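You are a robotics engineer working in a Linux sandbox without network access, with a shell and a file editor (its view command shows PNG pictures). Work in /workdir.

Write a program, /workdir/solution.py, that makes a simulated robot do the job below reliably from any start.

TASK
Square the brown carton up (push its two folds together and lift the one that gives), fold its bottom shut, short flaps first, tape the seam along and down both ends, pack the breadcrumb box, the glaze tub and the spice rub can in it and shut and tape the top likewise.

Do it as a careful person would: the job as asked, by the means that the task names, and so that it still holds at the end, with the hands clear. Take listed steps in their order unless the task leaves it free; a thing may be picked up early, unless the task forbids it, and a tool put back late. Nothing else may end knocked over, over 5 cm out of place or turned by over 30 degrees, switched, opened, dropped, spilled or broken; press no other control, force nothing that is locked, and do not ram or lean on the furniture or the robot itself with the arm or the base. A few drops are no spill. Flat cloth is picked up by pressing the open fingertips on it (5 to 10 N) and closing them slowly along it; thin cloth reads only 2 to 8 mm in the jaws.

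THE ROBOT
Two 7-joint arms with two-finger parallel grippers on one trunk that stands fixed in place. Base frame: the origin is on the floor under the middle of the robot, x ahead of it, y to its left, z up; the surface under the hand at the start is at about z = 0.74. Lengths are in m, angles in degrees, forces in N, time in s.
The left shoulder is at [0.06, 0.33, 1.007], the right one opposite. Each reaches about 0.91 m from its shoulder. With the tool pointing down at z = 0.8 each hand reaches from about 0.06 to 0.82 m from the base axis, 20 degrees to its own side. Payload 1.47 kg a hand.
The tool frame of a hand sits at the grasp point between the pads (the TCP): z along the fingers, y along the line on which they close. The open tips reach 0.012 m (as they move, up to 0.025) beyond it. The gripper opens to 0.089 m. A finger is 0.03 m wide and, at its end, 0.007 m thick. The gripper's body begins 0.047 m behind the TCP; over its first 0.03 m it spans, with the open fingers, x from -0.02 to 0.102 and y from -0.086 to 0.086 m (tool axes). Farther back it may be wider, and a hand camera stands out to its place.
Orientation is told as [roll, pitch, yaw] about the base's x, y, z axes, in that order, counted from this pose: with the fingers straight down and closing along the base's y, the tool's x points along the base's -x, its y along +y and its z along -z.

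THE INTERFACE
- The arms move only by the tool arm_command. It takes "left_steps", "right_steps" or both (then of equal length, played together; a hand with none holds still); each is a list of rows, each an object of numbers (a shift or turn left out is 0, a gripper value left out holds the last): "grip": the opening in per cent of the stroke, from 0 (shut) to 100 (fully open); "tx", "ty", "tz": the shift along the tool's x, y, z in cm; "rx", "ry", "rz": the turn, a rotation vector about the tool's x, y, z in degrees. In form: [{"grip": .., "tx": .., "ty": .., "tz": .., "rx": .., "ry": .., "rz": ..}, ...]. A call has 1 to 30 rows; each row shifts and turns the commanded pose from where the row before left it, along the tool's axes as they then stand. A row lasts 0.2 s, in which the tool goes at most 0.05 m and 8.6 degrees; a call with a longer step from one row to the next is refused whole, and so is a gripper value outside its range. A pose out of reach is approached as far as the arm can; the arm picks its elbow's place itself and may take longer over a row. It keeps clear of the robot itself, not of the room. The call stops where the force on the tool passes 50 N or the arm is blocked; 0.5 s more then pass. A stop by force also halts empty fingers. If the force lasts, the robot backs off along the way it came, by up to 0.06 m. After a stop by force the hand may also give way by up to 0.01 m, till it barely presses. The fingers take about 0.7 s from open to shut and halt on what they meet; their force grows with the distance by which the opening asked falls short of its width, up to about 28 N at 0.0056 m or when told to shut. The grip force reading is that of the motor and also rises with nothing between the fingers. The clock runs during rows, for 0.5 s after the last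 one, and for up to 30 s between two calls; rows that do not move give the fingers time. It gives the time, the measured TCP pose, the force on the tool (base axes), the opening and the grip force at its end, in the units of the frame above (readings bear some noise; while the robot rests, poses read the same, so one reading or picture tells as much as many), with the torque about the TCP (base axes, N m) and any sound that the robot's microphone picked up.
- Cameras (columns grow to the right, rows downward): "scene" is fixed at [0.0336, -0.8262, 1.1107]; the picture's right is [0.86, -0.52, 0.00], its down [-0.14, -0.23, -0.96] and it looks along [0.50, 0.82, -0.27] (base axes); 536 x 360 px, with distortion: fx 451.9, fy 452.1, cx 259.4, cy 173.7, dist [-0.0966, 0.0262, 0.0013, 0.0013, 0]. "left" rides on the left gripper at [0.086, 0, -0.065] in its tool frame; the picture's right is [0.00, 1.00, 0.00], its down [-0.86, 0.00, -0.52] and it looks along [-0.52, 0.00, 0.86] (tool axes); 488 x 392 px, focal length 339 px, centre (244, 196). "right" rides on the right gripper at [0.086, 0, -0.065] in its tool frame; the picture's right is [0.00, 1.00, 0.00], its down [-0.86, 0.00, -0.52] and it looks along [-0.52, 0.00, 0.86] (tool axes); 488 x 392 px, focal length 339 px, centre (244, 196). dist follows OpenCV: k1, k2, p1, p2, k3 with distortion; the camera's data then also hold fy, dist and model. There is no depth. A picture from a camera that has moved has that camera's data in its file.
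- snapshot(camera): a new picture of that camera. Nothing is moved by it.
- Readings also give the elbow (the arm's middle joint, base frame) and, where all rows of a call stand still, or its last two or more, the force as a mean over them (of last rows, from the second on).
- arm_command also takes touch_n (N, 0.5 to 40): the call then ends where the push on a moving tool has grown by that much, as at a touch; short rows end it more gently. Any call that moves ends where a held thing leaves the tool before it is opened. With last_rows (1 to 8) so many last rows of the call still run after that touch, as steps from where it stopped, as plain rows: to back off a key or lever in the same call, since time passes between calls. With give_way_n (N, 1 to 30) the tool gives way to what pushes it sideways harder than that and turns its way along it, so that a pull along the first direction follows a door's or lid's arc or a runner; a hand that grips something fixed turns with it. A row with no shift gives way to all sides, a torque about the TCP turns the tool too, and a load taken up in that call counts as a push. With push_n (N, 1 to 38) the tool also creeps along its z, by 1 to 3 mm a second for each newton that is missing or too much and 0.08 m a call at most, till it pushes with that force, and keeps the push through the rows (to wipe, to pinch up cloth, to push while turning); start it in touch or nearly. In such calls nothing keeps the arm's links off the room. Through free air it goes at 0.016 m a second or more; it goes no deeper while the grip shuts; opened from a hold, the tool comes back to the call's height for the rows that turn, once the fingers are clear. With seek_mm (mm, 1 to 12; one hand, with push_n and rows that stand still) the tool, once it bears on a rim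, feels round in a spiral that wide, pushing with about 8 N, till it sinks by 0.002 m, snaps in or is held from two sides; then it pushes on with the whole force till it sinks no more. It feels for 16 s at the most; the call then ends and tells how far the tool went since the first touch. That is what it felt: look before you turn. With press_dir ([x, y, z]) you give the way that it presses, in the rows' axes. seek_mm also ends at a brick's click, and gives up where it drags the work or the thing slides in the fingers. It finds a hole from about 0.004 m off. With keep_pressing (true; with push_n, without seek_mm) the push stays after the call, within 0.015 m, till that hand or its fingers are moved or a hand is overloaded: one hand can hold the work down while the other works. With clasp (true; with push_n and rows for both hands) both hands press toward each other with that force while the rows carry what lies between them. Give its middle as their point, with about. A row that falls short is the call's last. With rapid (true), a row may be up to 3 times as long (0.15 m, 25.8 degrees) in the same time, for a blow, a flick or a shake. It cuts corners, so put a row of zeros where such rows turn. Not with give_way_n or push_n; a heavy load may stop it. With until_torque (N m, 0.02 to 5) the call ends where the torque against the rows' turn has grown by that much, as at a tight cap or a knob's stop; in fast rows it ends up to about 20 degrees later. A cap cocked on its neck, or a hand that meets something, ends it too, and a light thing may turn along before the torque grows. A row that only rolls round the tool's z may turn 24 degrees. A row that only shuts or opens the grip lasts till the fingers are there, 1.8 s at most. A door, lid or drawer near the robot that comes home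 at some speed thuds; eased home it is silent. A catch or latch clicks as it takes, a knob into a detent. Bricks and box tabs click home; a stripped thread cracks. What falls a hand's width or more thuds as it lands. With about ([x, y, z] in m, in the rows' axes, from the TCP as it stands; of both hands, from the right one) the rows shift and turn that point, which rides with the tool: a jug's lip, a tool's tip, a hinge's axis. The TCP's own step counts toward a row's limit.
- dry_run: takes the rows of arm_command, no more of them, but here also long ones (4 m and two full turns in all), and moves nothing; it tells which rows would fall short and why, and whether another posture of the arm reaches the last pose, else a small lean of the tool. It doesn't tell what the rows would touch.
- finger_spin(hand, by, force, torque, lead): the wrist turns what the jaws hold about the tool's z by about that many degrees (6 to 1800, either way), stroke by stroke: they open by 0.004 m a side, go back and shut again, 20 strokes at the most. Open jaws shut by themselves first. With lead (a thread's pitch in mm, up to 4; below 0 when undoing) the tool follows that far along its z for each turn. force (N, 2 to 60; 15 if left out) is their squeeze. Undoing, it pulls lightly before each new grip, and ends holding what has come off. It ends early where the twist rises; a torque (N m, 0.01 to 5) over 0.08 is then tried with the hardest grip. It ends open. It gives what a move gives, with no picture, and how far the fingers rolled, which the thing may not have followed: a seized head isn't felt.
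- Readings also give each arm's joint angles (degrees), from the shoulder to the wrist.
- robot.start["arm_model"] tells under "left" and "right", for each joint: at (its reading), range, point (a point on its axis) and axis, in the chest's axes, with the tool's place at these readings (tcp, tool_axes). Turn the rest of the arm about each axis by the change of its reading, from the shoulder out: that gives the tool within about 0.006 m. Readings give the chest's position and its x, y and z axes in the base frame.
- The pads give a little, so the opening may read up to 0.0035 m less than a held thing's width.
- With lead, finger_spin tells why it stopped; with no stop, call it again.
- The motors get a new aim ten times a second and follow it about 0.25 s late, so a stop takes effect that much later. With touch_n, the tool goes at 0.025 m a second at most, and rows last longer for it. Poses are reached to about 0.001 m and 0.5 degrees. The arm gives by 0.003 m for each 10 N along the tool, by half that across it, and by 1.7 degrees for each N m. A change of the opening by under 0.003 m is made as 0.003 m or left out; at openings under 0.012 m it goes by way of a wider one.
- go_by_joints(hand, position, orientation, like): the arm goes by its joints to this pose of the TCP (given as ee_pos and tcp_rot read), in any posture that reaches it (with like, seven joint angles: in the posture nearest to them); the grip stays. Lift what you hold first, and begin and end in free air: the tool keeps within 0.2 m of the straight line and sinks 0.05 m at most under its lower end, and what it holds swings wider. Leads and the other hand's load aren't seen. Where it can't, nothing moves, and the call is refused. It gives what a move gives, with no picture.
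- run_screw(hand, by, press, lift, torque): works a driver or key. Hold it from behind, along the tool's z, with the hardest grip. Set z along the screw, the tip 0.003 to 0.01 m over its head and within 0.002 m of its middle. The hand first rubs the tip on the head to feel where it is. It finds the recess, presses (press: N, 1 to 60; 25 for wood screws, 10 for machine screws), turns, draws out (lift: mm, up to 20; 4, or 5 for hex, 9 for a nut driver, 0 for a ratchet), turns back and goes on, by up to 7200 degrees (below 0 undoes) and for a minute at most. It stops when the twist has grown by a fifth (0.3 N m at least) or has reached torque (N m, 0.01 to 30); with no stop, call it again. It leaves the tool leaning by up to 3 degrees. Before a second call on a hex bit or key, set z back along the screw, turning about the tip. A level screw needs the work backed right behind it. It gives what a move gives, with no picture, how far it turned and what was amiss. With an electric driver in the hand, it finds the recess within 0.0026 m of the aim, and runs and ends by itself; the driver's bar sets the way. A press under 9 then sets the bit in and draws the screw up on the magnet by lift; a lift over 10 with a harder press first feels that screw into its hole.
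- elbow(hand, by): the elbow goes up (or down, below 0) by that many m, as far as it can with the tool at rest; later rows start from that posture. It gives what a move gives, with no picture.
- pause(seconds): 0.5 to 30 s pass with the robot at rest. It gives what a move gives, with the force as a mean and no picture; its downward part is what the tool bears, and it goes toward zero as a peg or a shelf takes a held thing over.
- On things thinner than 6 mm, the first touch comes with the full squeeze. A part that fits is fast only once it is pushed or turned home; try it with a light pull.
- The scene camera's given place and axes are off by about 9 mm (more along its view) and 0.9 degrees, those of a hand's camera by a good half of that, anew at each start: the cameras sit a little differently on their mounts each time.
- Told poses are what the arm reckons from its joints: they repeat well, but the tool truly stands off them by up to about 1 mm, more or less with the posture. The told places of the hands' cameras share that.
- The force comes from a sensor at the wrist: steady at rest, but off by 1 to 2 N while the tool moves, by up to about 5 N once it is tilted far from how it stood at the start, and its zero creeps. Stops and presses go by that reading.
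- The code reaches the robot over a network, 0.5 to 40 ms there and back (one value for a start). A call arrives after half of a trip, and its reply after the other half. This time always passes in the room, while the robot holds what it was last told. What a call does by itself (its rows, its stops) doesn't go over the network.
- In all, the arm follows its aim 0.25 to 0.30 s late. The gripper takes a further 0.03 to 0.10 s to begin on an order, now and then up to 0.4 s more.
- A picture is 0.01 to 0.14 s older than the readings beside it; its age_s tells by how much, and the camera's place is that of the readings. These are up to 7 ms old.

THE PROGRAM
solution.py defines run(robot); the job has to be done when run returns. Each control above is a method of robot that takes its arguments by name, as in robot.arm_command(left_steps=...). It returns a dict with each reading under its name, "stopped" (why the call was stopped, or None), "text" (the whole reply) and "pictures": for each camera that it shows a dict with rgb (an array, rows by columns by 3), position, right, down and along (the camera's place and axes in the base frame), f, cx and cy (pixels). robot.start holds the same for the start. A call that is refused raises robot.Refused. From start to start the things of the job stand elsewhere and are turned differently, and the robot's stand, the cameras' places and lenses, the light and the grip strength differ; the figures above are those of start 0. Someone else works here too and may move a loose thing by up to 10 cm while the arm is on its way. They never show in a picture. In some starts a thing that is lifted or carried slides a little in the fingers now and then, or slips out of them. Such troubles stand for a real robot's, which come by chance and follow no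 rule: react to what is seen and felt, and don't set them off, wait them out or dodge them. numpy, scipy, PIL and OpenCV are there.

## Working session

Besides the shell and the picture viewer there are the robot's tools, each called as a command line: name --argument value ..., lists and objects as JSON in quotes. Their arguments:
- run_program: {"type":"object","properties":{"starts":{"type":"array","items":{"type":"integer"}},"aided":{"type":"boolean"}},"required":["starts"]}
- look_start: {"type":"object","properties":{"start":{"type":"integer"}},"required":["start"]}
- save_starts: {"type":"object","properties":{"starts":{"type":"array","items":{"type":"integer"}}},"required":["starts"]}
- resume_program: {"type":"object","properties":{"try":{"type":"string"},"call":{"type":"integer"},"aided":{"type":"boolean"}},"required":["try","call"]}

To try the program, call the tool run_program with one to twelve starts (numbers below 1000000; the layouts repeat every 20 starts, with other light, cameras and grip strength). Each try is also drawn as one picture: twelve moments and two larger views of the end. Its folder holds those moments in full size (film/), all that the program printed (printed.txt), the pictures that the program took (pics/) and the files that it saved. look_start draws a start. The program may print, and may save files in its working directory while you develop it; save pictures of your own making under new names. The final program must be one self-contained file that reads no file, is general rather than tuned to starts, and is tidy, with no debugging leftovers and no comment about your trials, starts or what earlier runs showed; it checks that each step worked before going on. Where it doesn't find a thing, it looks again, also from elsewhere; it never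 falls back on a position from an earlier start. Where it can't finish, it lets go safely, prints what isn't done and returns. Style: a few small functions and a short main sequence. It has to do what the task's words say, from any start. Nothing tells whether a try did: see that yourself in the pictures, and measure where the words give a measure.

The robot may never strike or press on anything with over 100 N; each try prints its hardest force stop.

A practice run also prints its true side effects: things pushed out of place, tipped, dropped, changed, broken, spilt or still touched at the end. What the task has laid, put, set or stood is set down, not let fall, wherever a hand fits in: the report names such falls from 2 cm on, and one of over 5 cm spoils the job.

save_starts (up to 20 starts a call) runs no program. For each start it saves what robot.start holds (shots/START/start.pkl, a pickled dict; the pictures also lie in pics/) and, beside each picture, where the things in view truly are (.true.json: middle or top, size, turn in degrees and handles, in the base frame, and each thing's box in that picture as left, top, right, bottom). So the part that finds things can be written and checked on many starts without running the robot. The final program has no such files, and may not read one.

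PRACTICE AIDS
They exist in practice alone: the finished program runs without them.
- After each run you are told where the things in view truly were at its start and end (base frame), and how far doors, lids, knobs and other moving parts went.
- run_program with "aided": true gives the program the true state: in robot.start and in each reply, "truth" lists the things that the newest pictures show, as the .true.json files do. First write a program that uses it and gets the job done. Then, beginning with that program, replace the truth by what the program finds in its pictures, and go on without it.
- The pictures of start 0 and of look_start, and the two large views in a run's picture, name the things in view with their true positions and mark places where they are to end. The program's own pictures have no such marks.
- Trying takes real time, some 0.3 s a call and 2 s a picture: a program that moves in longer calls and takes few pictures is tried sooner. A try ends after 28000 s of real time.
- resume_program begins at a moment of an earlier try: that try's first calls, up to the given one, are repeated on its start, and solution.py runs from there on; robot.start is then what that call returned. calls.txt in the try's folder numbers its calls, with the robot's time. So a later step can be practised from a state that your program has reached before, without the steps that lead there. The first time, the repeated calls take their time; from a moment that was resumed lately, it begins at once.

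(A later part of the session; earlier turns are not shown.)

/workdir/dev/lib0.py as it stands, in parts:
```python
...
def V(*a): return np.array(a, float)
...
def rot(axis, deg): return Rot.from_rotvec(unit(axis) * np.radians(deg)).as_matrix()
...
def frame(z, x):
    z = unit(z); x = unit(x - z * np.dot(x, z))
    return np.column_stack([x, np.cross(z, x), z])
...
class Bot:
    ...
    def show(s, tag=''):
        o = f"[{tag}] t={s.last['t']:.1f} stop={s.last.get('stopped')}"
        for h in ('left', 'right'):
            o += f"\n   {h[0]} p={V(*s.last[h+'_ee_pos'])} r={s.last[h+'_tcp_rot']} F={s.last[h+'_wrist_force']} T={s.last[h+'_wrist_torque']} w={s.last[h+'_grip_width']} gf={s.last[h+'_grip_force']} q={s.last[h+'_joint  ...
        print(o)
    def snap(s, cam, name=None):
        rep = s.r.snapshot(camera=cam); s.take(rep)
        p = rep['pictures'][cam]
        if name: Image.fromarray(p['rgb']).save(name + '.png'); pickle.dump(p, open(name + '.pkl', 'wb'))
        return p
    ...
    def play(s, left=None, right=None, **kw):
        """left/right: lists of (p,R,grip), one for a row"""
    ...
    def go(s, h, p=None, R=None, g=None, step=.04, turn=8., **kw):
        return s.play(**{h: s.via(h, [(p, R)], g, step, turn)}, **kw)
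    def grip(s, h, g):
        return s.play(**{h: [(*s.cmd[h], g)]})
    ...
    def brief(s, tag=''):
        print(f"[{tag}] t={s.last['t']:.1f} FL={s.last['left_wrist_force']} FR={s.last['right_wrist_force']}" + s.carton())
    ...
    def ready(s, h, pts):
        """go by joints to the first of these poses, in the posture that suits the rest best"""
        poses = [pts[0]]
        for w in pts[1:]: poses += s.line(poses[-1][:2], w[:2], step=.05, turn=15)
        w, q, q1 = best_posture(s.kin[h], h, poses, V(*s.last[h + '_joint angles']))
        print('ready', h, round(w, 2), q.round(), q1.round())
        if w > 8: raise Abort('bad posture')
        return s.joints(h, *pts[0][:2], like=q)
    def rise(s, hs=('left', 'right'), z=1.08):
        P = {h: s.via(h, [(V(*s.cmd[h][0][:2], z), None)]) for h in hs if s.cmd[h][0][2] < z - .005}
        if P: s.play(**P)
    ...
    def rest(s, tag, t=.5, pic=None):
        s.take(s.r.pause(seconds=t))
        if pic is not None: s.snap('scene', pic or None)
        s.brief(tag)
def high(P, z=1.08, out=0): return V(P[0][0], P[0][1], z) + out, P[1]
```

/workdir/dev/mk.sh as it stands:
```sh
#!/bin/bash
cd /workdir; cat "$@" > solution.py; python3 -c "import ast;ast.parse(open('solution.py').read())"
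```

View /workdir/runs/012_start5/film.png

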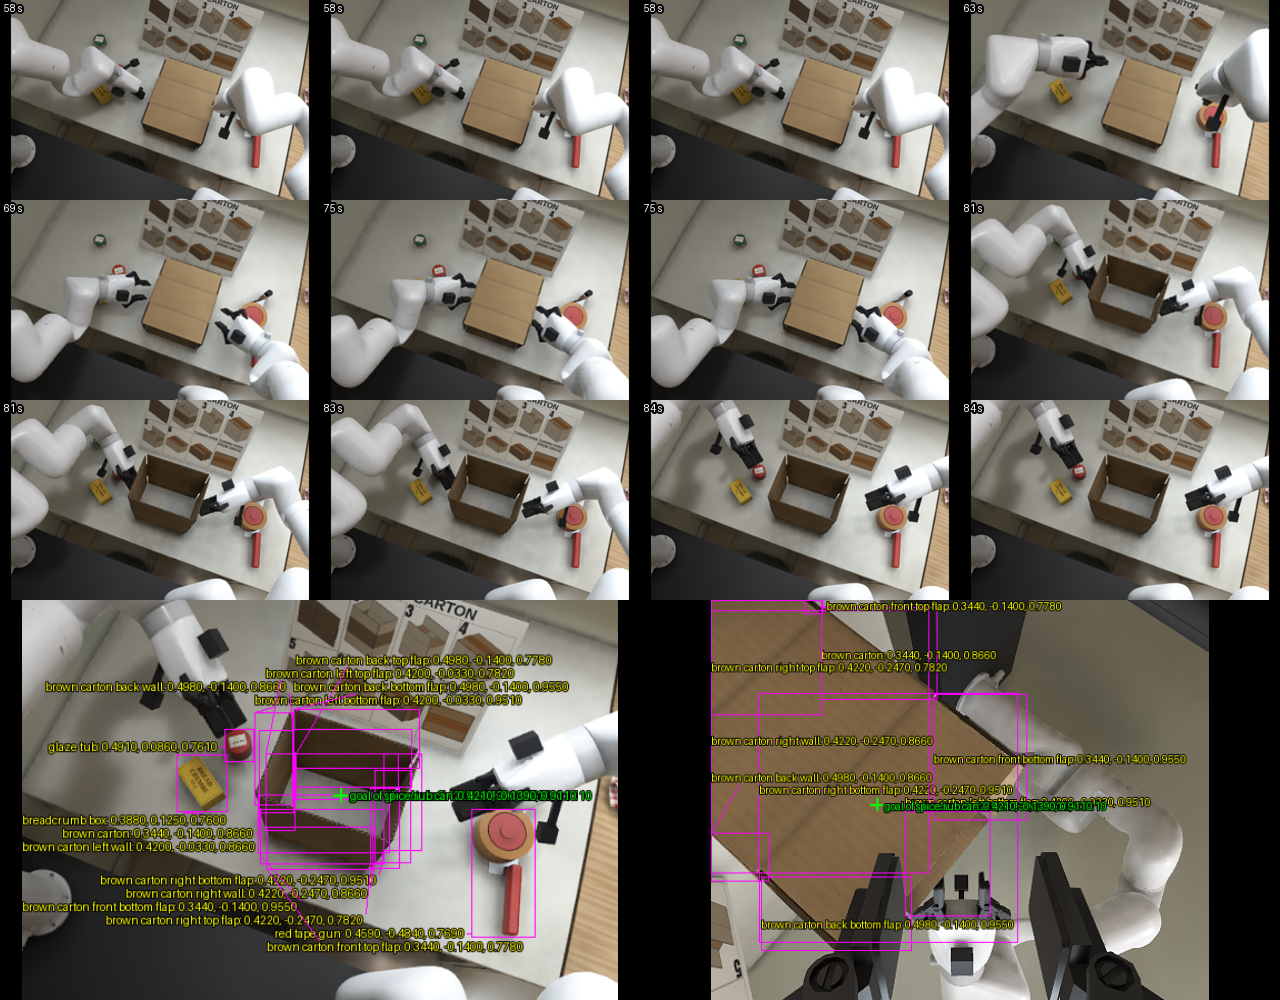

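```bash
cd /workdir
tail -3 runs/012_start5/calls.txt
cat > dev/e9.py <<'EOF'
def fold_pose(H, n, phi, r=.052, lean=20, g=0):
    l, p = np.radians([lean, phi]); R = frame(-Z * np.cos(l) + n * np.sin(l), -n)
    m, e = -n * np.cos(p) + Z * np.sin(p), Z * np.cos(p) + n * np.sin(p)
    return H + r * e + m * (.002 + .015 * abs(R[:, 0] @ m)) - R[:, 2] * .0244, R, g
def main(b):
    b.snap('scene'); C = b.truth['brown carton']; c = V(*b.truth['brown carton inside']['top']); c[2] = .913
    u = rot(Z, C['yaw']) @ X; a = np.cross(Z, u)
    b.rise()
    def both(phi): return [fold_pose(c - n * .107, n, phi) for n in (u, -u)]
    for i, h in enumerate(('left', 'right')):
        b.ready(h, [high(both(-20)[i]), both(-20)[i], both(135)[i]])
    b.both(both(-20)); b.rest('start', pic='')
    def sweep(t0, t1):
        S = [both(t) for t in np.linspace(t0, t1, int(abs(t1 - t0) / 6) + 2)[1:]]
        b.play(left=[s[0] for s in S] + [S[-1][0]] * 3, right=[s[1] for s in S] + [S[-1][1]] * 3)
        b.snap('scene', f's{t1}'); b.brief(t1)
    ts = [-20, 20, 45, 90, 45, 20, 110, 60, 135, 80]
    for t0, t1 in zip(ts, ts[1:]): sweep(t0, t1)
    b.rise(); b.rest('end', 5, pic='end')
EOF
dev/mk.sh dev/lib0.py dev/kin.py dev/e9.py
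```

```text
47 82.7 s snapshot
48 84.2 s arm_command
49 84.2 s snapshot
```

resume_program --try "runs/012_start5" --call 49 --aided true

```text
start 5: the program ran to its end; ended at 126 s after 28 calls; force stops 0; side effects: none; picture: runs/013_start5/film.png
truly, at the start (base frame, m): brown carton middle [0.43, -0.073, 0.742], turned -90.0 degrees; breadcrumb box middle [0.388, 0.125, 0.76], turned -124.0 degrees; brown carton inside top [0.385, -0.073, 0.818], turned -90.0 degrees; glaze tub middle [0.491, 0.086, 0.761], turned 125.0 degrees; spice rub can middle [0.599, 0.223, 0.758], turned -80.0 degrees; carton leaflet middle [0.734, -0.148, 0.873], turned -90.0 degrees; brown carton back top flap middle [0.519, -0.223, 0.751], turned to 0.0 degrees (shut 90.0, open 0.0); brown carton back wall middle [0.43, -0.223, 0.751], turned to 178.0 degrees (shut 90.0, open 0.0); brown carton front top flap middle [0.519, -0.073, 0.742], turned to 0.0 degrees (shut 90.0, open 0.0); brown carton left top flap middle [0.515, -0.043, 0.748], turned to 0.0 degrees (shut 90.0, open 0.0); red tape gun middle [0.459, -0.484, 0.769], turned 10.0 degrees; brown carton back bottom flap middle [0.341, -0.223, 0.751], turned to 0.0 degrees (shut 90.0, open 0.0); brown carton left wall middle [0.43, -0.043, 0.748], turned to 2.0 degrees (shut 90.0, open 0.0); brown carton front bottom flap middle [0.341, -0.073, 0.742], turned to 0.0 degrees (shut 90.0, open 0.0); brown carton left bottom flap middle [0.345, -0.043, 0.748], turned to 0.0 degrees (shut 90.0, open 0.0)
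truly, at the end (base frame, m): brown carton middle [0.343, -0.133, 0.866], turned -89.0 degrees; breadcrumb box middle [0.388, 0.125, 0.76], turned -124.0 degrees; brown carton inside top [0.419, -0.131, 0.911], turned -89.0 degrees; glaze tub middle [0.491, 0.086, 0.761], turned 125.0 degrees; brown carton left bottom flap middle [0.417, -0.062, 0.928], turned to 67.7 degrees (shut 90.0, open 0.0); brown carton right bottom flap middle [0.422, -0.204, 0.924], turned to 73.9 degrees (shut 90.0, open 0.0); brown carton back bottom flap middle [0.496, -0.134, 0.955], turned to 0.0 degrees (shut 90.0, open 0.0); brown carton front bottom flap middle [0.343, -0.133, 0.955], turned to 0.1 degrees (shut 90.0, open 0.0); brown carton right wall middle [0.422, -0.24, 0.866], turned to 88.2 degrees (shut 90.0, open 0.0); brown carton left wall middle [0.417, -0.027, 0.866], turned to 88.2 degrees (shut 90.0, open 0.0); brown carton back wall middle [0.496, -0.134, 0.866], turned to 91.8 degrees (shut 90.0, open 0.0); brown carton left top flap middle [0.417, -0.027, 0.782], turned to -0.0 degrees (shut 90.0, open 0.0); brown carton back top flap middle [0.496, -0.134, 0.778], turned to 0.3 degrees (shut 90.0, open 0.0); brown carton front top flap middle [0.343, -0.133, 0.778], turned to 1.0 degrees (shut 90.0, open 0.0); carton leaflet middle [0.734, -0.148, 0.873], turned -90.0 degrees; red tape gun middle [0.459, -0.484, 0.769], turned 10.0 degrees
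truly, parts that move: brown carton back top flap turns from 90 (shut) to 0 (open) degrees: 0 at the start, -0.1 to 0.6 on the way, 0.3 at the end; brown carton back wall turns from 90 (shut) to 0 (open) degrees: 178 at the start, 87.4 to 178 on the way, 91.8 at the end; brown carton front top flap turns from 90 (shut) to 0 (open) degrees: 0 at the start, 0 to 1.1 on the way, 1 at the end; brown carton left top flap turns from 90 (shut) to 0 (open) degrees: 0 at the start, 0 to 0 on the way, -0 at the end; brown carton back bottom flap turns from 90 (shut) to 0 (open) degrees: 0 at the start, 0 to 0 on the way, 0 at the end; brown carton left wall turns from 90 (shut) to 0 (open) degrees: 2 at the start, 2 to 92.6 on the way, 88.2 at the end; brown carton front bottom flap turns from 90 (shut) to 0 (open) degrees: 0 at the start, 0 to 0.1 on the way, 0.1 at the end; brown carton left bottom flap turns from 90 (shut) to 0 (open) degrees: 0 at the start, 0 to 127.3 on the way, 67.7 at the end
ready left 0.2 [-32. -20.  56. 112.  36.  73. 107.] [-17.  18.  64. 122.  -3.  35. 137.]
ready right 0.11 [-30. -23.  19. 121.  27.  87.  73.] [-23. -17.  32. 143.  36.  55.  74.]
[start] t=91.7 FL=[0.2, 0.5, -0.4] FR=[-0.3, 0.1, 0.9] bw=91.0 lw=89.0 rw=89.0 | [0.344, -0.14, 0.866] yaw -89.0 tilt 90
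[20] t=94.2 FL=[0.2, 5.1, -0.6] FR=[-0.6, -4.7, 0.8] bw=91.0 lbf=19.6 lw=89.0 rbf=17.5 rw=89.0 | [0.344, -0.136, 0.87] yaw -90.0 tilt 90
[45] t=96.5 FL=[-0.1, 3.4, 0.8] FR=[-0.3, -3.6, 2.5] bw=90.9 lbf=49.3 lw=89.2 rbf=35.6 rw=89.2 | [0.344, -0.129, 0.866] yaw -89.0 tilt 90
[90] t=99.4 FL=[1.2, 2.1, 3.2] FR=[-1.3, -0.1, 7.6] bw=90.7 lbf=86.1 lw=89.3 rbf=81.0 rw=89.3 | [0.345, -0.129, 0.866] yaw -89.0 tilt 90
[45] t=102.3 FL=[0.4, 0.7, -0.5] FR=[-0.7, 0.2, 0.6] bw=90.9 lbf=50.0 lw=89.1 rbf=41.0 rw=89.1 | [0.344, -0.129, 0.866] yaw -89.0 tilt 90
[20] t=104.6 FL=[0.3, 0.3, -0.4] FR=[-0.5, 0.0, 0.7] bw=90.9 lbf=44.2 lw=89.1 rbf=41.0 rw=89.1 | [0.344, -0.129, 0.866] yaw -89.0 tilt 90
[110] t=109.1 FL=[0.2, 1.0, 3.4] FR=[0.7, -0.2, 6.5] bw=91.5 lbf=104.6 lw=88.5 rbf=110.6 rw=88.5 | [0.344, -0.132, 0.866] yaw -89.0 tilt 90
[60] t=112.2 FL=[0.2, 0.8, -0.2] FR=[-0.2, 0.0, 0.8] bw=91.6 lbf=62.1 lw=88.4 rbf=57.9 rw=88.4 | [0.343, -0.132, 0.866] yaw -89.0 tilt 90
[135] t=116.1 FL=[0.5, -0.4, 3.1] FR=[-0.1, 1.5, 4.6] bw=91.6 lbf=127.3 lw=88.4 rbf=138.3 rw=88.4 | [0.343, -0.133, 0.866] yaw -89.0 tilt 90
[80] t=119.3 FL=[0.2, 1.0, -0.1] FR=[-0.2, -0.3, 1.3] bw=91.8 lbf=80.1 lw=88.2 rbf=77.9 rw=88.2 | [0.343, -0.133, 0.866] yaw -89.0 tilt 90
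[end] t=126.3 FL=[0.4, 0.4, -0.7] FR=[-0.4, 0.1, 0.7] bw=91.8 lbf=67.7 lw=88.2 rbf=73.9 rw=88.2 | [0.343, -0.133, 0.866] yaw -89.0 tilt 90
```

```bash
cd /workdir
tail -1 runs/013_start5/calls.txt
python3 - <<'EOF'
s=open('/workdir/dev/e9.py').read()
open('/workdir/dev/fold.py','w').write(s[:s.index('def main')])
EOF
cat > dev/e10.py <<'EOF'
def main(b):
    b.snap('scene'); C = b.truth['brown carton']; c = V(*b.truth['brown carton inside']['top']); c[2] = .917
    u = rot(Z, C['yaw']) @ X; a = np.cross(Z, u)
    b.go('left', V(.35, .2, 1.1))
    def hold(c, u): return c + np.cross(Z, u) * .0765 + Z * .07, frame(-Z, -u)
    c1, u1 = V(.42, -.12, .917), rot(Z, 200) @ X
    P = [hold(c + (c1 - c) * k + Z * .012, rot(Z, (-160 - C['yaw']) * k) @ u) for k in np.linspace(0, 1, 14)]
    b.ready('right', [high(P[0])] + P[::4])
    b.go('right', *hold(c, u), g=35, step=.02); b.grip('right', 0); b.rest('gripped', pic='')
    b.play(right=[(*p, None) for p in P]); b.rest('lifted', pic='')
    b.go('right', *hold(c1, u1), step=.004); b.grip('right', 35); b.rise(); b.rest('yawed', pic='yawed')
    c = V(*b.truth['brown carton inside']['top']); c[2] = .917; u = rot(Z, b.truth['brown carton']['yaw']) @ X; a = np.cross(Z, u)
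    def both(phi): return [fold_pose(c - n * .0765, n, phi, lean=25) for n in (a, -a)]
    for i, h in enumerate(('left', 'right')):
        b.ready(h, [high(both(-20)[i]), both(-20)[i], both(90)[i]])
    b.both(both(-20)); b.rest('start', pic='')
    def sweep(t0, t1):
        S = [both(t) for t in np.linspace(t0, t1, int(abs(t1 - t0) / 6) + 2)[1:]]
        b.play(left=[s[0] for s in S] + [S[-1][0]] * 3, right=[s[1] for s in S] + [S[-1][1]] * 3)
        b.snap('scene', f's{t1}'); b.brief(t1)
    ts = [-20, 10, 20, 45, 70, 88, 80, 60, 30]
    for t0, t1 in zip(ts, ts[1:]): sweep(t0, t1)
    b.rise(); b.rest('end', 2, pic='end')
EOF
dev/mk.sh dev/lib0.py dev/kin.py dev/fold.py dev/e10.py
```

```text
77 126.3 s snapshot
```

resume_program --try "runs/013_start5" --call 77 --aided true

```text
start 5: the program ran to its end; ended at 156 s after 26 calls; force stops 1, the hardest at 65 N; side effects: kit carton back bottom is still touched; kit carton front bottom is still touched; picture: runs/014_start5/film.png
truly, at the start (base frame, m): brown carton middle [0.43, -0.073, 0.742], turned -90.0 degrees; breadcrumb box middle [0.388, 0.125, 0.76], turned -124.0 degrees; brown carton inside top [0.385, -0.073, 0.818], turned -90.0 degrees; glaze tub middle [0.491, 0.086, 0.761], turned 125.0 degrees; spice rub can middle [0.599, 0.223, 0.758], turned -80.0 degrees; carton leaflet middle [0.734, -0.148, 0.873], turned -90.0 degrees; brown carton back top flap middle [0.519, -0.223, 0.751], turned to 0.0 degrees (shut 90.0, open 0.0); brown carton back wall middle [0.43, -0.223, 0.751], turned to 178.0 degrees (shut 90.0, open 0.0); brown carton front top flap middle [0.519, -0.073, 0.742], turned to 0.0 degrees (shut 90.0, open 0.0); brown carton left top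 flap middle [0.515, -0.043, 0.748], turned to 0.0 degrees (shut 90.0, open 0.0); red tape gun middle [0.459, -0.484, 0.769], turned 10.0 degrees; brown carton back bottom flap middle [0.341, -0.223, 0.751], turned to 0.0 degrees (shut 90.0, open 0.0); brown carton left wall middle [0.43, -0.043, 0.748], turned to 2.0 degrees (shut 90.0, open 0.0); brown carton front bottom flap middle [0.341, -0.073, 0.742], turned to 0.0 degrees (shut 90.0, open 0.0); brown carton left bottom flap middle [0.345, -0.043, 0.748], turned to 0.0 degrees (shut 90.0, open 0.0)
truly, at the end (base frame, m): brown carton middle [0.407, -0.043, 0.866], turned -165.0 degrees; breadcrumb box middle [0.388, 0.125, 0.76], turned -124.0 degrees; brown carton inside top [0.426, -0.117, 0.912], turned -165.0 degrees; spice rub can middle [0.599, 0.223, 0.758], turned -80.0 degrees; brown carton front bottom flap middle [0.408, -0.046, 0.955], turned to 6.3 degrees (shut 90.0, open 0.0); brown carton back bottom flap middle [0.444, -0.186, 0.957], turned to 7.7 degrees (shut 90.0, open 0.0); brown carton back wall middle [0.445, -0.192, 0.869], turned to 90.4 degrees (shut 90.0, open 0.0); brown carton left bottom flap middle [0.495, -0.099, 0.928], turned to 68.1 degrees (shut 90.0, open 0.0); brown carton right bottom flap middle [0.358, -0.135, 0.925], turned to 73.8 degrees (shut 90.0, open 0.0); brown carton left wall middle [0.53, -0.091, 0.868], turned to 89.6 degrees (shut 90.0, open 0.0); brown carton right wall middle [0.323, -0.145, 0.868], turned to 89.6 degrees (shut 90.0, open 0.0); brown carton back top flap middle [0.445, -0.193, 0.78], turned to 0.2 degrees (shut 90.0, open 0.0); brown carton front top flap middle [0.408, -0.045, 0.778], turned to 1.4 degrees (shut 90.0, open 0.0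); brown carton left top flap middle [0.53, -0.092, 0.783], turned to -0.0 degrees (shut 90.0, open 0.0); brown carton right top flap middle [0.323, -0.146, 0.783], turned to -0.0 degrees (shut 90.0, open 0.0); carton leaflet middle [0.734, -0.148, 0.873], turned -90.0 degrees
truly, parts that move: brown carton back top flap turns from 90 (shut) to 0 (open) degrees: 0 at the start, -0.1 to 0.6 on the way, 0.2 at the end; brown carton back wall turns from 90 (shut) to 0 (open) degrees: 178 at the start, 90.4 to 178 on the way, 90.4 at the end; brown carton front top flap turns from 90 (shut) to 0 (open) degrees: 0 at the start, 0 to 1.4 on the way, 1.4 at the end; brown carton left top flap turns from 90 (shut) to 0 (open) degrees: 0 at the start, 0 to 0 on the way, -0 at the end; brown carton back bottom flap turns from 90 (shut) to 0 (open) degrees: 0 at the start, -2.3 to 8.3 on the way, 7.7 at the end; brown carton left wall turns from 90 (shut) to 0 (open) degrees: 2 at the start, 2 to 89.6 on the way, 89.6 at the end; brown carton front bottom flap turns from 90 (shut) to 0 (open) degrees: 0 at the start, 0 to 6.7 on the way, 6.3 at the end; brown carton left bottom flap turns from 90 (shut) to 0 (open) degrees: 0 at the start, 0 to 127.3 on the way, 68.1 at the end
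ready right 0.33 [-56.  25.  98.  97. -25.  87. -47.] [-93.  24. 121. 123. -22.  72.  12.]
[gripped] t=135.5 FL=[0.1, 0.2, -0.6] FR=[-0.3, -0.2, 0.0] bw=91.7 lbf=67.6 lw=88.3 rbf=73.9 rw=88.3 | [0.342, -0.133, 0.866] yaw -89.0 tilt 90
[lifted] t=139.9 FL=[0.2, 0.3, -0.6] FR=[-0.1, -0.1, -0.9] bbf=-2.3 bw=92.7 lbf=67.6 lw=87.3 rbf=73.8 rw=87.3 | [0.396, -0.05, 0.872] yaw -160.0 tilt 87
[yawed] t=144.5 FL=[0.3, 0.4, -0.6] FR=[-0.3, -0.1, -0.2] bw=92.7 lbf=67.6 lw=87.3 rbf=73.8 rw=87.3 | [0.396, -0.046, 0.866] yaw -160.0 tilt 90
ready left 0.09 [-27. -37.  52. 123.  50.  70. 119.] [-51. -25.  93. 123.  54.  43. 120.]
ready right 0.16 [-110.   18.  120.  110.    9.   84.   81.] [-105.   15.  122.  131.   14.   59.   80.]
[start] t=150.4 FL=[0.4, 0.4, -0.5] FR=[-0.5, -0.1, 1.1] bw=92.7 lbf=67.6 lw=87.3 rbf=73.8 rw=87.3 | [0.396, -0.046, 0.866] yaw -160.0 tilt 90
[10] t=152.8 FL=[-1.9, 7.2, -0.6] FR=[2.2, -6.9, 0.7] bbf=7.8 bw=90.4 fbf=6.3 lbf=67.8 lw=89.6 rbf=73.8 rw=89.6 | [0.398, -0.048, 0.867] yaw -162.0 tilt 89
SHORT right [ 0.0065 -0.0143  0.0015]
[20] t=154.5 FL=[-9.0, 24.7, 1.2] FR=[8.3, -24.3, 0.4] bbf=8.3 bw=90.4 fbf=6.7 lbf=68.0 lw=89.6 rbf=73.8 rw=89.6 | [0.402, -0.05, 0.866] yaw -163.0 tilt 89
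[STOP] t=155.6 stop=stopped in row 3 (left hand): the force on the tool passed its limit at 65 N (the readings are from after the stop); the commanded pose is now the measured one
   l p=[ 0.3997 -0.025   0.9912] r=[-0.3, -23.3, -68.6] F=[0.3, 2.4, -0.9] T=[-0.03, 0.06, -0.05] w=0.0 gf=23.1 q=[-34.5, -31.9, 67.6, 127.8, 53.8, 56.1, 118.0]
   r p=[ 0.4562 -0.2056  0.9933] r=[-0.1, -23.4, 108.4] F=[1.5, -2.3, 0.4] T=[-0.1, 0.03, 0.0] w=0.0 gf=21.5 q=[-105.6, 20.4, 117.9, 124.2, 5.9, 67.5, 83.5]
ABORT stopped in row 3 (left hand): the force on the tool passed its limit at 65 N (the readings are from after the stop); the commanded pose is now the measured one
```

```bash
cd /workdir
tail -28 runs/014_start5/calls.txt | tr '\n' ';'
cat > dev/e11.py <<'EOF'
def where(b, z=.917):
    b.snap('scene'); c = V(*b.truth['brown carton inside']['top']); c[2] = z
    u = rot(Z, b.truth['brown carton']['yaw']) @ X
    return c, u, np.cross(Z, u)
def main(b):
    c, u, a = where(b)      # a points to the right
    hold = lambda d: (c - a * .03 + Z * (.012 - d), frame(-Z, -a))
    def A(phi): return fold_pose(c + a * .0765, -a, phi, r=np.interp(phi, [0, 45], [.068, .052]), lean=40)
    def B(phi): return fold_pose(c - a * .0765, a, phi, r=np.interp(phi, [0, 45], [.068, .052]), lean=30)
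    b.ready('left', [high(hold(0)), hold(.03), high(B(-20)), B(-20), B(90)])
    b.ready('right', [high(A(-20)), A(-20), A(90)])
    b.go('left', *hold(-.04), g=100); b.go('right', *A(-15), g=0); b.rest('start', pic='')
    b.go('left', *hold(.003), step=.01); b.rest('flat', pic='')
    b.go('left', *hold(.03), step=.01); b.rest('deep', pic='deep')
    def sweep(h, f, t0, t1):
        S = [f(t) for t in np.linspace(t0, t1, int(abs(t1 - t0) / 5) + 2)[1:]]
        b.play(**{h: S + [S[-1]] * 3}); b.snap('scene', f'{h}{t1}'); b.brief(t1)
    ts = [-15, 5, 15, 30, 50, 70]
    for t0, t1 in zip(ts, ts[1:]): sweep('right', A, t0, t1)
    b.rise(['left']); b.rest('left away', pic='')
    sweep('right', A, 70, 86); b.go('right', b.cmd['right'][0] - Z * .015, touch_n=5, step=.004); b.rest('A down', pic='')
    b.go('left', *high(B(-15)), g=0); b.go('left', *B(-15))
    ts = [-15, 15, 45, 70, 86]
    for t0, t1 in zip(ts, ts[1:]): sweep('left', B, t0, t1)
    b.go('left', b.cmd['left'][0] - Z * .015, touch_n=5, step=.004); b.rest('B down', pic='Bdown'); b.show()
    b.rise(); b.rest('end', 2, pic='end')
EOF
dev/mk.sh dev/lib0.py dev/kin.py dev/fold.py dev/e11.py
```

```text
76 126.3 s pause;77 126.3 s snapshot;78 126.4 s snapshot;79 128.5 s arm_command;80 132.0 s go_by_joints;81 133.6 s arm_command;82 134.5 s arm_command;83 135.5 s pause;84 135.5 s snapshot;85 138.9 s arm_command;86 139.9 s pause;87 139.9 s snapshot;88 141.3 s arm_command;89 142.3 s arm_command;90 143.5 s arm_command;91 144.5 s pause;92 144.5 s snapshot;93 146.2 s go_by_joints;94 148.2 s go_by_joints;95 149.4 s arm_command;96 150.4 s pause;97 150.4 s snapshot;98 152.8 s arm_command;99 152.8 s snapshot;100 154.5 s arm_command;101 154.5 s snapshot;102 155.6 s arm_command;103 155.6 s snapshot;
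```

resume_program --try "runs/014_start5" --call 92 --aided true

```text
start 5: the program crashed; ended at 145 s after 2 calls; force stops 0; side effects: none; picture: runs/015_start5/film.png
truly, at the start (base frame, m): brown carton middle [0.43, -0.073, 0.742], turned -90.0 degrees; breadcrumb box middle [0.388, 0.125, 0.76], turned -124.0 degrees; brown carton inside top [0.385, -0.073, 0.818], turned -90.0 degrees; glaze tub middle [0.491, 0.086, 0.761], turned 125.0 degrees; spice rub can middle [0.599, 0.223, 0.758], turned -80.0 degrees; carton leaflet middle [0.734, -0.148, 0.873], turned -90.0 degrees; brown carton back top flap middle [0.519, -0.223, 0.751], turned to 0.0 degrees (shut 90.0, open 0.0); brown carton back wall middle [0.43, -0.223, 0.751], turned to 178.0 degrees (shut 90.0, open 0.0); brown carton front top flap middle [0.519, -0.073, 0.742], turned to 0.0 degrees (shut 90.0, open 0.0); brown carton left top flap middle [0.515, -0.043, 0.748], turned to 0.0 degrees (shut 90.0, open 0.0); red tape gun middle [0.459, -0.484, 0.769], turned 10.0 degrees; brown carton back bottom flap middle [0.341, -0.223, 0.751], turned to 0.0 degrees (shut 90.0, open 0.0); brown carton left wall middle [0.43, -0.043, 0.748], turned to 2.0 degrees (shut 90.0, open 0.0); brown carton front bottom flap middle [0.341, -0.073, 0.742], turned to 0.0 degrees (shut 90.0, open 0.0); brown carton left bottom flap middle [0.345, -0.043, 0.748], turned to 0.0 degrees (shut 90.0, open 0.0)
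truly, at the end (base frame, m): brown carton middle [0.396, -0.047, 0.866], turned -160.0 degrees; breadcrumb box middle [0.388, 0.125, 0.76], turned -124.0 degrees; brown carton inside top [0.422, -0.119, 0.911], turned -160.0 degrees; glaze tub middle [0.491, 0.086, 0.761], turned 125.0 degrees; spice rub can middle [0.599, 0.223, 0.758], turned -80.0 degrees; brown carton back bottom flap middle [0.442, -0.194, 0.955], turned to -0.3 degrees (shut 90.0, open 0.0); brown carton left bottom flap middle [0.486, -0.094, 0.928], turned to 67.5 degrees (shut 90.0, open 0.0); brown carton right bottom flap middle [0.353, -0.146, 0.924], turned to 73.8 degrees (shut 90.0, open 0.0); brown carton front bottom flap middle [0.396, -0.047, 0.955], turned to 0.1 degrees (shut 90.0, open 0.0); brown carton back wall middle [0.442, -0.194, 0.866], turned to 92.7 degrees (shut 90.0, open 0.0); brown carton right wall middle [0.319, -0.157, 0.866], turned to 87.3 degrees (shut 90.0, open 0.0); brown carton back top flap middle [0.442, -0.194, 0.778], turned to 0.2 degrees (shut 90.0, open 0.0); brown carton left top flap middle [0.519, -0.084, 0.782], turned to -0.0 degrees (shut 90.0, open 0.0); brown carton right top flap middle [0.318, -0.157, 0.782], turned to -0.0 degrees (shut 90.0, open 0.0); brown carton front top flap middle [0.396, -0.048, 0.778], turned to 1.1 degrees (shut 90.0, open 0.0); carton leaflet middle [0.734, -0.148, 0.873], turned -90.0 degrees
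truly, parts that move: brown carton back top flap turns from 90 (shut) to 0 (open) degrees: 0 at the start, 0 to 0.3 on the way, 0.2 at the end; brown carton back wall turns from 90 (shut) to 0 (open) degrees: 178 at the start, 91.7 to 178 on the way, 92.7 at the end; brown carton front top flap turns from 90 (shut) to 0 (open) degrees: 0 at the start, 0 to 1.1 on the way, 1.1 at the end; brown carton left top flap turns from 90 (shut) to 0 (open) degrees: 0 at the start, 0 to 0 on the way, -0 at the end; brown carton back bottom flap turns from 90 (shut) to 0 (open) degrees: 0 at the start, -2.3 to 0 on the way, -0.3 at the end; brown carton left wall turns from 90 (shut) to 0 (open) degrees: 2 at the start, 2 to 88.3 on the way, 87.3 at the end; brown carton front bottom flap turns from 90 (shut) to 0 (open) degrees: 0 at the start, 0 to 0.1 on the way, 0.1 at the end; brown carton left bottom flap turns from 90 (shut) to 0 (open) degrees: 0 at the start, 0 to 67.7 on the way, 67.5 at the end
ready left 1.24 [-80. -28. 111.  79.  26.  90. 144.] [-23.   1.  71. 131.  26.  23. 137.]
Traceback (most recent call last):
  File "solution.py", line 25, in run
    try: main(Bot(robot))
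         ~~~~^^^^^^^^^^^^
  File "solution.py", line 203, in main
    b.ready('left', [high(hold(0)), hold(.03), high(B(-20)), B(-20), B(90)])
    ~~~~~~~^^^^^^^^^^^^^^^^^^^^^^^^^^^^^^^^^^^^^^^^^^^^^^^^^^^^^^^^^^^^^^^^^
  File "solution.py", line 122, in ready
    return s.joints(h, *pts[0][:2], like=q)
           ~~~~~~~~^^^^^^^^^^^^^^^^^^^^^^^^
  File "solution.py", line 98, in joints
    rep = s.take(s.r.go_by_joints(hand=h, position=[float(v) for v in p], orientation=[float(v) for v in to_rpy(R)], **kw))
                 ~~~~~~~~~~~~~~~~^^^^^^^^^^^^^^^^^^^^^^^^^^^^^^^^^^^^^^^^^^^^^^^^^^^^^^^^^^^^^^^^^^^^^^^^^^^^^^^^^^^^^^^^^
Refused: it found no way there; nothing moved
```

```bash
cd /workdir; python3 - <<'EOF'
s=open('dev/e11.py').read()
l1="    b.ready('left', [high(hold(0)), hold(.03), high(B(-20)), B(-20), B(90)])\n"
l2="    b.ready('right', [high(A(-20)), A(-20), A(90)])\n"
s=s.replace(l1+l2,l2+l1)
open('dev/e11.py','w').write(s)
EOF
dev/mk.sh dev/lib0.py dev/kin.py dev/fold.py dev/e11.py
```

```text
(no output)
```

resume_program --try "runs/014_start5" --call 92 --aided true

```text
start 5: the program crashed; ended at 150 s after 4 calls; force stops 0; side effects: none; picture: runs/016_start5/film.png
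truly, at the start (base frame, m): brown carton middle [0.43, -0.073, 0.742], turned -90.0 degrees; breadcrumb box middle [0.388, 0.125, 0.76], turned -124.0 degrees; brown carton inside top [0.385, -0.073, 0.818], turned -90.0 degrees; glaze tub middle [0.491, 0.086, 0.761], turned 125.0 degrees; spice rub can middle [0.599, 0.223, 0.758], turned -80.0 degrees; carton leaflet middle [0.734, -0.148, 0.873], turned -90.0 degrees; brown carton back top flap middle [0.519, -0.223, 0.751], turned to 0.0 degrees (shut 90.0, open 0.0); brown carton back wall middle [0.43, -0.223, 0.751], turned to 178.0 degrees (shut 90.0, open 0.0); brown carton front top flap middle [0.519, -0.073, 0.742], turned to 0.0 degrees (shut 90.0, open 0.0); brown carton left top flap middle [0.515, -0.043, 0.748], turned to 0.0 degrees (shut 90.0, open 0.0); red tape gun middle [0.459, -0.484, 0.769], turned 10.0 degrees; brown carton back bottom flap middle [0.341, -0.223, 0.751], turned to 0.0 degrees (shut 90.0, open 0.0); brown carton left wall middle [0.43, -0.043, 0.748], turned to 2.0 degrees (shut 90.0, open 0.0); brown carton front bottom flap middle [0.341, -0.073, 0.742], turned to 0.0 degrees (shut 90.0, open 0.0); brown carton left bottom flap middle [0.345, -0.043, 0.748], turned to 0.0 degrees (shut 90.0, open 0.0)
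truly, at the end (base frame, m): brown carton middle [0.396, -0.047, 0.866], turned -160.0 degrees; breadcrumb box middle [0.388, 0.125, 0.76], turned -124.0 degrees; brown carton inside top [0.422, -0.119, 0.911], turned -160.0 degrees; glaze tub middle [0.491, 0.086, 0.761], turned 125.0 degrees; spice rub can middle [0.599, 0.223, 0.758], turned -80.0 degrees; brown carton front bottom flap middle [0.396, -0.047, 0.955], turned to 0.1 degrees (shut 90.0, open 0.0); brown carton left bottom flap middle [0.486, -0.094, 0.928], turned to 67.5 degrees (shut 90.0, open 0.0); brown carton right bottom flap middle [0.353, -0.146, 0.924], turned to 73.8 degrees (shut 90.0, open 0.0); brown carton back bottom flap middle [0.442, -0.194, 0.955], turned to -0.3 degrees (shut 90.0, open 0.0); brown carton left wall middle [0.519, -0.084, 0.866], turned to 87.3 degrees (shut 90.0, open 0.0); brown carton back wall middle [0.442, -0.194, 0.866], turned to 92.7 degrees (shut 90.0, open 0.0); brown carton right wall middle [0.319, -0.157, 0.866], turned to 87.3 degrees (shut 90.0, open 0.0); brown carton front top flap middle [0.396, -0.048, 0.778], turned to 1.1 degrees (shut 90.0, open 0.0); brown carton left top flap middle [0.519, -0.084, 0.782], turned to -0.0 degrees (shut 90.0, open 0.0); brown carton back top flap middle [0.442, -0.194, 0.778], turned to 0.2 degrees (shut 90.0, open 0.0); brown carton right top flap middle [0.318, -0.157, 0.782], turned to -0.0 degrees (shut 90.0, open 0.0)
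truly, parts that move: brown carton back top flap turns from 90 (shut) to 0 (open) degrees: 0 at the start, 0 to 0.2 on the way, 0.2 at the end; brown carton back wall turns from 90 (shut) to 0 (open) degrees: 178 at the start, 92.7 to 178 on the way, 92.7 at the end; brown carton front top flap turns from 90 (shut) to 0 (open) degrees: 0 at the start, 0 to 1.1 on the way, 1.1 at the end; brown carton left top flap turns from 90 (shut) to 0 (open) degrees: 0 at the start, 0 to 0 on the way, -0 at the end; brown carton back bottom flap turns from 90 (shut) to 0 (open) degrees: 0 at the start, -0.3 to 0 on the way, -0.3 at the end; brown carton left wall turns from 90 (shut) to 0 (open) degrees: 2 at the start, 2 to 87.3 on the way, 87.3 at the end; brown carton front bottom flap turns from 90 (shut) to 0 (open) degrees: 0 at the start, 0 to 0.1 on the way, 0.1 at the end; brown carton left bottom flap turns from 90 (shut) to 0 (open) degrees: 0 at the start, 0 to 67.5 on the way, 67.5 at the end
ready right 0.12 [-112.    8.  108.  107.   29.   92.   65.] [-103.    9.  111.  130.   34.   67.   61.]
ready left 1.24 [-80. -28. 111.  79.  26.  90. 144.] [-23.   1.  71. 131.  26.  23. 137.]
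Traceback (most recent call last):
  File "solution.py", line 25, in run
    try: main(Bot(robot))
         ~~~~^^^^^^^^^^^^
  File "solution.py", line 205, in main
    b.go('left', *hold(-.04), g=100); b.go('right', *A(-15), g=0); b.rest('start', pic='')
                                      ~~~~^^^^^^^^^^^^^^^^^^^^^^^
TypeError: Bot.go() got multiple values for argument 'g'
```

```bash
cd /workdir; sed -i "s/\*A(-15), g=0/*A(-15)/; s/b.go('left', \*B(-15))/b.go('left', *B(-15))/" dev/e11.py; dev/mk.sh dev/lib0.py dev/kin.py dev/fold.py dev/e11.py
```

```text
(no output)
```

resume_program --try "runs/014_start5" --call 92 --aided true

```text
start 5: the program ran to its end; ended at 194 s after 47 calls; force stops 0; side effects: none; picture: runs/017_start5/film.png
truly, at the start (base frame, m): brown carton middle [0.43, -0.073, 0.742], turned -90.0 degrees; breadcrumb box middle [0.388, 0.125, 0.76], turned -124.0 degrees; brown carton inside top [0.385, -0.073, 0.818], turned -90.0 degrees; glaze tub middle [0.491, 0.086, 0.761], turned 125.0 degrees; spice rub can middle [0.599, 0.223, 0.758], turned -80.0 degrees; carton leaflet middle [0.734, -0.148, 0.873], turned -90.0 degrees; brown carton back top flap middle [0.519, -0.223, 0.751], turned to 0.0 degrees (shut 90.0, open 0.0); brown carton back wall middle [0.43, -0.223, 0.751], turned to 178.0 degrees (shut 90.0, open 0.0); brown carton front top flap middle [0.519, -0.073, 0.742], turned to 0.0 degrees (shut 90.0, open 0.0); brown carton left top flap middle [0.515, -0.043, 0.748], turned to 0.0 degrees (shut 90.0, open 0.0); red tape gun middle [0.459, -0.484, 0.769], turned 10.0 degrees; brown carton back bottom flap middle [0.341, -0.223, 0.751], turned to 0.0 degrees (shut 90.0, open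 0.0); brown carton left wall middle [0.43, -0.043, 0.748], turned to 2.0 degrees (shut 90.0, open 0.0); brown carton front bottom flap middle [0.341, -0.073, 0.742], turned to 0.0 degrees (shut 90.0, open 0.0); brown carton left bottom flap middle [0.345, -0.043, 0.748], turned to 0.0 degrees (shut 90.0, open 0.0)
truly, at the end (base frame, m): brown carton middle [0.396, -0.047, 0.866], turned -160.0 degrees; breadcrumb box middle [0.388, 0.125, 0.76], turned -124.0 degrees; brown carton inside top [0.422, -0.119, 0.911], turned -160.0 degrees; glaze tub middle [0.491, 0.086, 0.761], turned 125.0 degrees; spice rub can middle [0.599, 0.223, 0.758], turned -80.0 degrees; brown carton front bottom flap middle [0.406, -0.073, 0.944], turned to 45.6 degrees (shut 90.0, open 0.0); brown carton back bottom flap middle [0.433, -0.167, 0.942], turned to 49.1 degrees (shut 90.0, open 0.0); brown carton left bottom flap middle [0.484, -0.096, 0.914], turned to 88.6 degrees (shut 90.0, open 0.0); brown carton right bottom flap middle [0.355, -0.145, 0.914], turned to 88.6 degrees (shut 90.0, open 0.0); brown carton back wall middle [0.442, -0.194, 0.866], turned to 92.5 degrees (shut 90.0, open 0.0); brown carton left wall middle [0.52, -0.085, 0.866], turned to 87.5 degrees (shut 90.0, open 0.0); brown carton right wall middle [0.319, -0.156, 0.866], turned to 87.5 degrees (shut 90.0, open 0.0); brown carton front top flap middle [0.396, -0.047, 0.778], turned to 0.5 degrees (shut 90.0, open 0.0); brown carton left top flap middle [0.52, -0.085, 0.782], turned to -0.0 degrees (shut 90.0, open 0.0); brown carton right top flap middle [0.319, -0.156, 0.782], turned to -0.0 degrees (shut 90.0, open 0.0); carton leaflet middle [0.734, -0.148, 0.873], turned -90.0 degrees
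truly, parts that move: brown carton back top flap turns from 90 (shut) to 0 (open) degrees: 0 at the start, -0.9 to 2.7 on the way, 1.8 at the end; brown carton back wall turns from 90 (shut) to 0 (open) degrees: 178 at the start, 92.5 to 178 on the way, 92.5 at the end; brown carton front top flap turns from 90 (shut) to 0 (open) degrees: 0 at the start, -0.3 to 5.6 on the way, 0.5 at the end; brown carton left top flap turns from 90 (shut) to 0 (open) degrees: 0 at the start, 0 to 0 on the way, -0 at the end; brown carton back bottom flap turns from 90 (shut) to 0 (open) degrees: 0 at the start, -0.3 to 86.7 on the way, 49.1 at the end; brown carton left wall turns from 90 (shut) to 0 (open) degrees: 2 at the start, 2 to 87.5 on the way, 87.5 at the end; brown carton front bottom flap turns from 90 (shut) to 0 (open) degrees: 0 at the start, 0 to 86.2 on the way, 45.6 at the end; brown carton left bottom flap turns from 90 (shut) to 0 (open) degrees: 0 at the start, 0 to 117.2 on the way, 88.6 at the end
=115.1 rw=87.4 | [0.396, -0.047, 0.866] yaw -160.0 tilt 90
[15] t=161.4 FL=[-0.3, 1.1, 3.9] FR=[-0.5, -2.7, 8.2] bbf=11.4 bw=92.6 ftf=1.7 lbf=116.4 lw=87.4 rbf=115.2 rw=87.4 | [0.396, -0.046, 0.866] yaw -160.0 tilt 90
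[30] t=163.4 FL=[-0.5, 1.7, 2.9] FR=[1.5, -3.0, 5.9] bbf=23.1 bw=92.6 ftf=5.5 lbf=117.2 lw=87.4 rbf=115.7 rw=87.4 | [0.394, -0.041, 0.866] yaw -160.0 tilt 90
[50] t=165.7 FL=[-0.2, 1.4, 2.7] FR=[2.0, -1.4, 6.8] bbf=43.3 bw=92.5 ftf=5.6 lbf=117.2 lw=87.5 rbf=115.7 rw=87.5 | [0.394, -0.041, 0.866] yaw -160.0 tilt 90
[70] t=168.0 FL=[0.1, 1.1, 2.5] FR=[-0.1, -1.5, 11.4] bbf=58.1 bw=92.5 ftf=5.6 lbf=117.2 lw=87.5 rbf=115.7 rw=87.5 | [0.394, -0.041, 0.866] yaw -160.0 tilt 90
[left away] t=170.7 FL=[0.3, 0.2, -0.3] FR=[-0.1, -1.1, 10.9] bbf=58.7 bw=92.6 ftf=4.9 lbf=86.1 lw=87.4 rbf=88.9 rw=87.4 | [0.394, -0.041, 0.866] yaw -160.0 tilt 90
[86] t=172.7 FL=[0.3, 0.2, -0.4] FR=[0.1, -0.2, 10.4] bbf=78.0 bw=92.6 ftf=4.9 lbf=88.4 lw=87.4 rbf=89.4 rw=87.4 | [0.394, -0.04, 0.866] yaw -160.0 tilt 90
[A down] t=175.2 FL=[0.1, 0.1, -0.3] FR=[-0.4, -1.2, 7.6] bbf=86.7 bw=92.6 ftf=4.2 lbf=89.3 lw=87.4 rbf=89.6 rw=87.4 | [0.394, -0.041, 0.866] yaw -160.0 tilt 90
[15] t=180.5 FL=[-2.1, 4.5, 1.7] FR=[1.1, -2.6, 7.5] bbf=85.8 bw=92.6 fbf=16.6 lbf=89.2 lw=87.4 rbf=89.6 rw=87.4 | [0.395, -0.043, 0.866] yaw -160.0 tilt 90
[45] t=183.2 FL=[-0.3, 2.4, 3.8] FR=[0.6, -2.0, 7.4] bbf=86.1 btf=1.7 bw=92.6 fbf=45.0 lbf=89.3 lw=87.4 rbf=89.6 rw=87.4 | [0.395, -0.043, 0.866] yaw -160.0 tilt 90
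[70] t=185.7 FL=[-1.3, 3.9, 5.3] FR=[0.9, -2.3, 7.1] bbf=86.4 btf=1.9 bw=92.6 fbf=66.8 lbf=89.3 lw=87.4 rbf=89.6 rw=87.4 | [0.395, -0.044, 0.866] yaw -160.0 tilt 90
[86] t=187.7 FL=[-0.7, 4.0, 5.1] FR=[0.7, -2.4, 7.3] bbf=86.4 btf=2.4 bw=92.6 fbf=81.6 lbf=89.5 lw=87.4 rbf=89.6 rw=87.4 | [0.395, -0.044, 0.866] yaw -160.0 tilt 90
[B down] t=190.1 FL=[1.1, 1.0, 4.0] FR=[-0.1, 0.0, 6.6] bbf=83.8 btf=2.6 bw=92.6 fbf=85.4 lbf=89.6 lw=87.4 rbf=89.5 rw=87.4 | [0.395, -0.045, 0.866] yaw -160.0 tilt 90
[] t=190.1 stop=None
   l p=[ 0.41   -0.0853  0.9506] r=[0.2, -30.5, -70.0] F=[1.1, 1.0, 4.0] T=[-0.1, -0.03, -0.03] w=0.0 gf=21.9 q=[-23.1, 0.3, 71.7, 130.6, 27.1, 22.8, 136.0]
   r p=[ 0.4367 -0.1586  0.9508] r=[-0.2, -40.1, 110.2] F=[-0.1, 0.0, 6.6] T=[-0.19, -0.06, -0.01] w=0.0 gf=21.9 q=[-104.2, 8.6, 111.6, 129.0, 34.0, 67.5, 60.9]
[end] t=194.3 FL=[0.5, 0.5, -0.6] FR=[-0.4, 0.3, 1.7] bbf=49.1 btf=1.8 bw=92.5 fbf=45.6 lbf=88.6 lw=87.5 rbf=88.6 rw=87.5 | [0.396, -0.047, 0.866] yaw -160.0 tilt 90
```

```bash
cd /workdir; head -8 runs/017_start5/printed.txt; tail -1 runs/017_start5/calls.txt
```

```text
ready right 0.12 [-112.    8.  108.  107.   29.   92.   65.] [-103.    9.  111.  130.   34.   67.   61.]
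ready left 1.24 [-80. -28. 111.  79.  26.  90. 144.] [-23.   1.  71. 131.  26.  23. 137.]
[start] t=152.4 FL=[0.3, 0.1, -0.3] FR=[-0.3, 0.3, 1.9] bw=92.7 lbf=67.5 lw=87.3 rbf=73.8 rw=87.3 | [0.396, -0.047, 0.866] yaw -160.0 tilt 90
[flat] t=155.0 FL=[0.4, -0.6, 1.8] FR=[0.0, 0.2, 1.6] bw=92.6 lbf=91.8 lw=87.4 rbf=91.8 rw=87.4 | [0.396, -0.047, 0.866] yaw -160.0 tilt 90
[deep] t=157.2 FL=[0.4, -0.5, 4.1] FR=[-0.2, 0.3, 1.6] bw=92.6 lbf=116.0 lw=87.4 rbf=114.9 rw=87.4 | [0.396, -0.047, 0.866] yaw -160.0 tilt 90
[5] t=159.5 FL=[0.0, 0.1, 3.9] FR=[1.3, -0.5, 3.9] bbf=3.2 bw=92.6 lbf=116.3 lw=87.4 rbf=115.1 rw=87.4 | [0.396, -0.047, 0.866] yaw -160.0 tilt 90
[15] t=161.4 FL=[-0.3, 1.1, 3.9] FR=[-0.5, -2.7, 8.2] bbf=11.4 bw=92.6 ftf=1.7 lbf=116.4 lw=87.4 rbf=115.2 rw=87.4 | [0.396, -0.046, 0.866] yaw -160.0 tilt 90
[30] t=163.4 FL=[-0.5, 1.7, 2.9] FR=[1.5, -3.0, 5.9] bbf=23.1 bw=92.6 ftf=5.5 lbf=117.2 lw=87.4 rbf=115.7 rw=87.4 | [0.394, -0.041, 0.866] yaw -160.0 tilt 90
139 194.3 s snapshot
```

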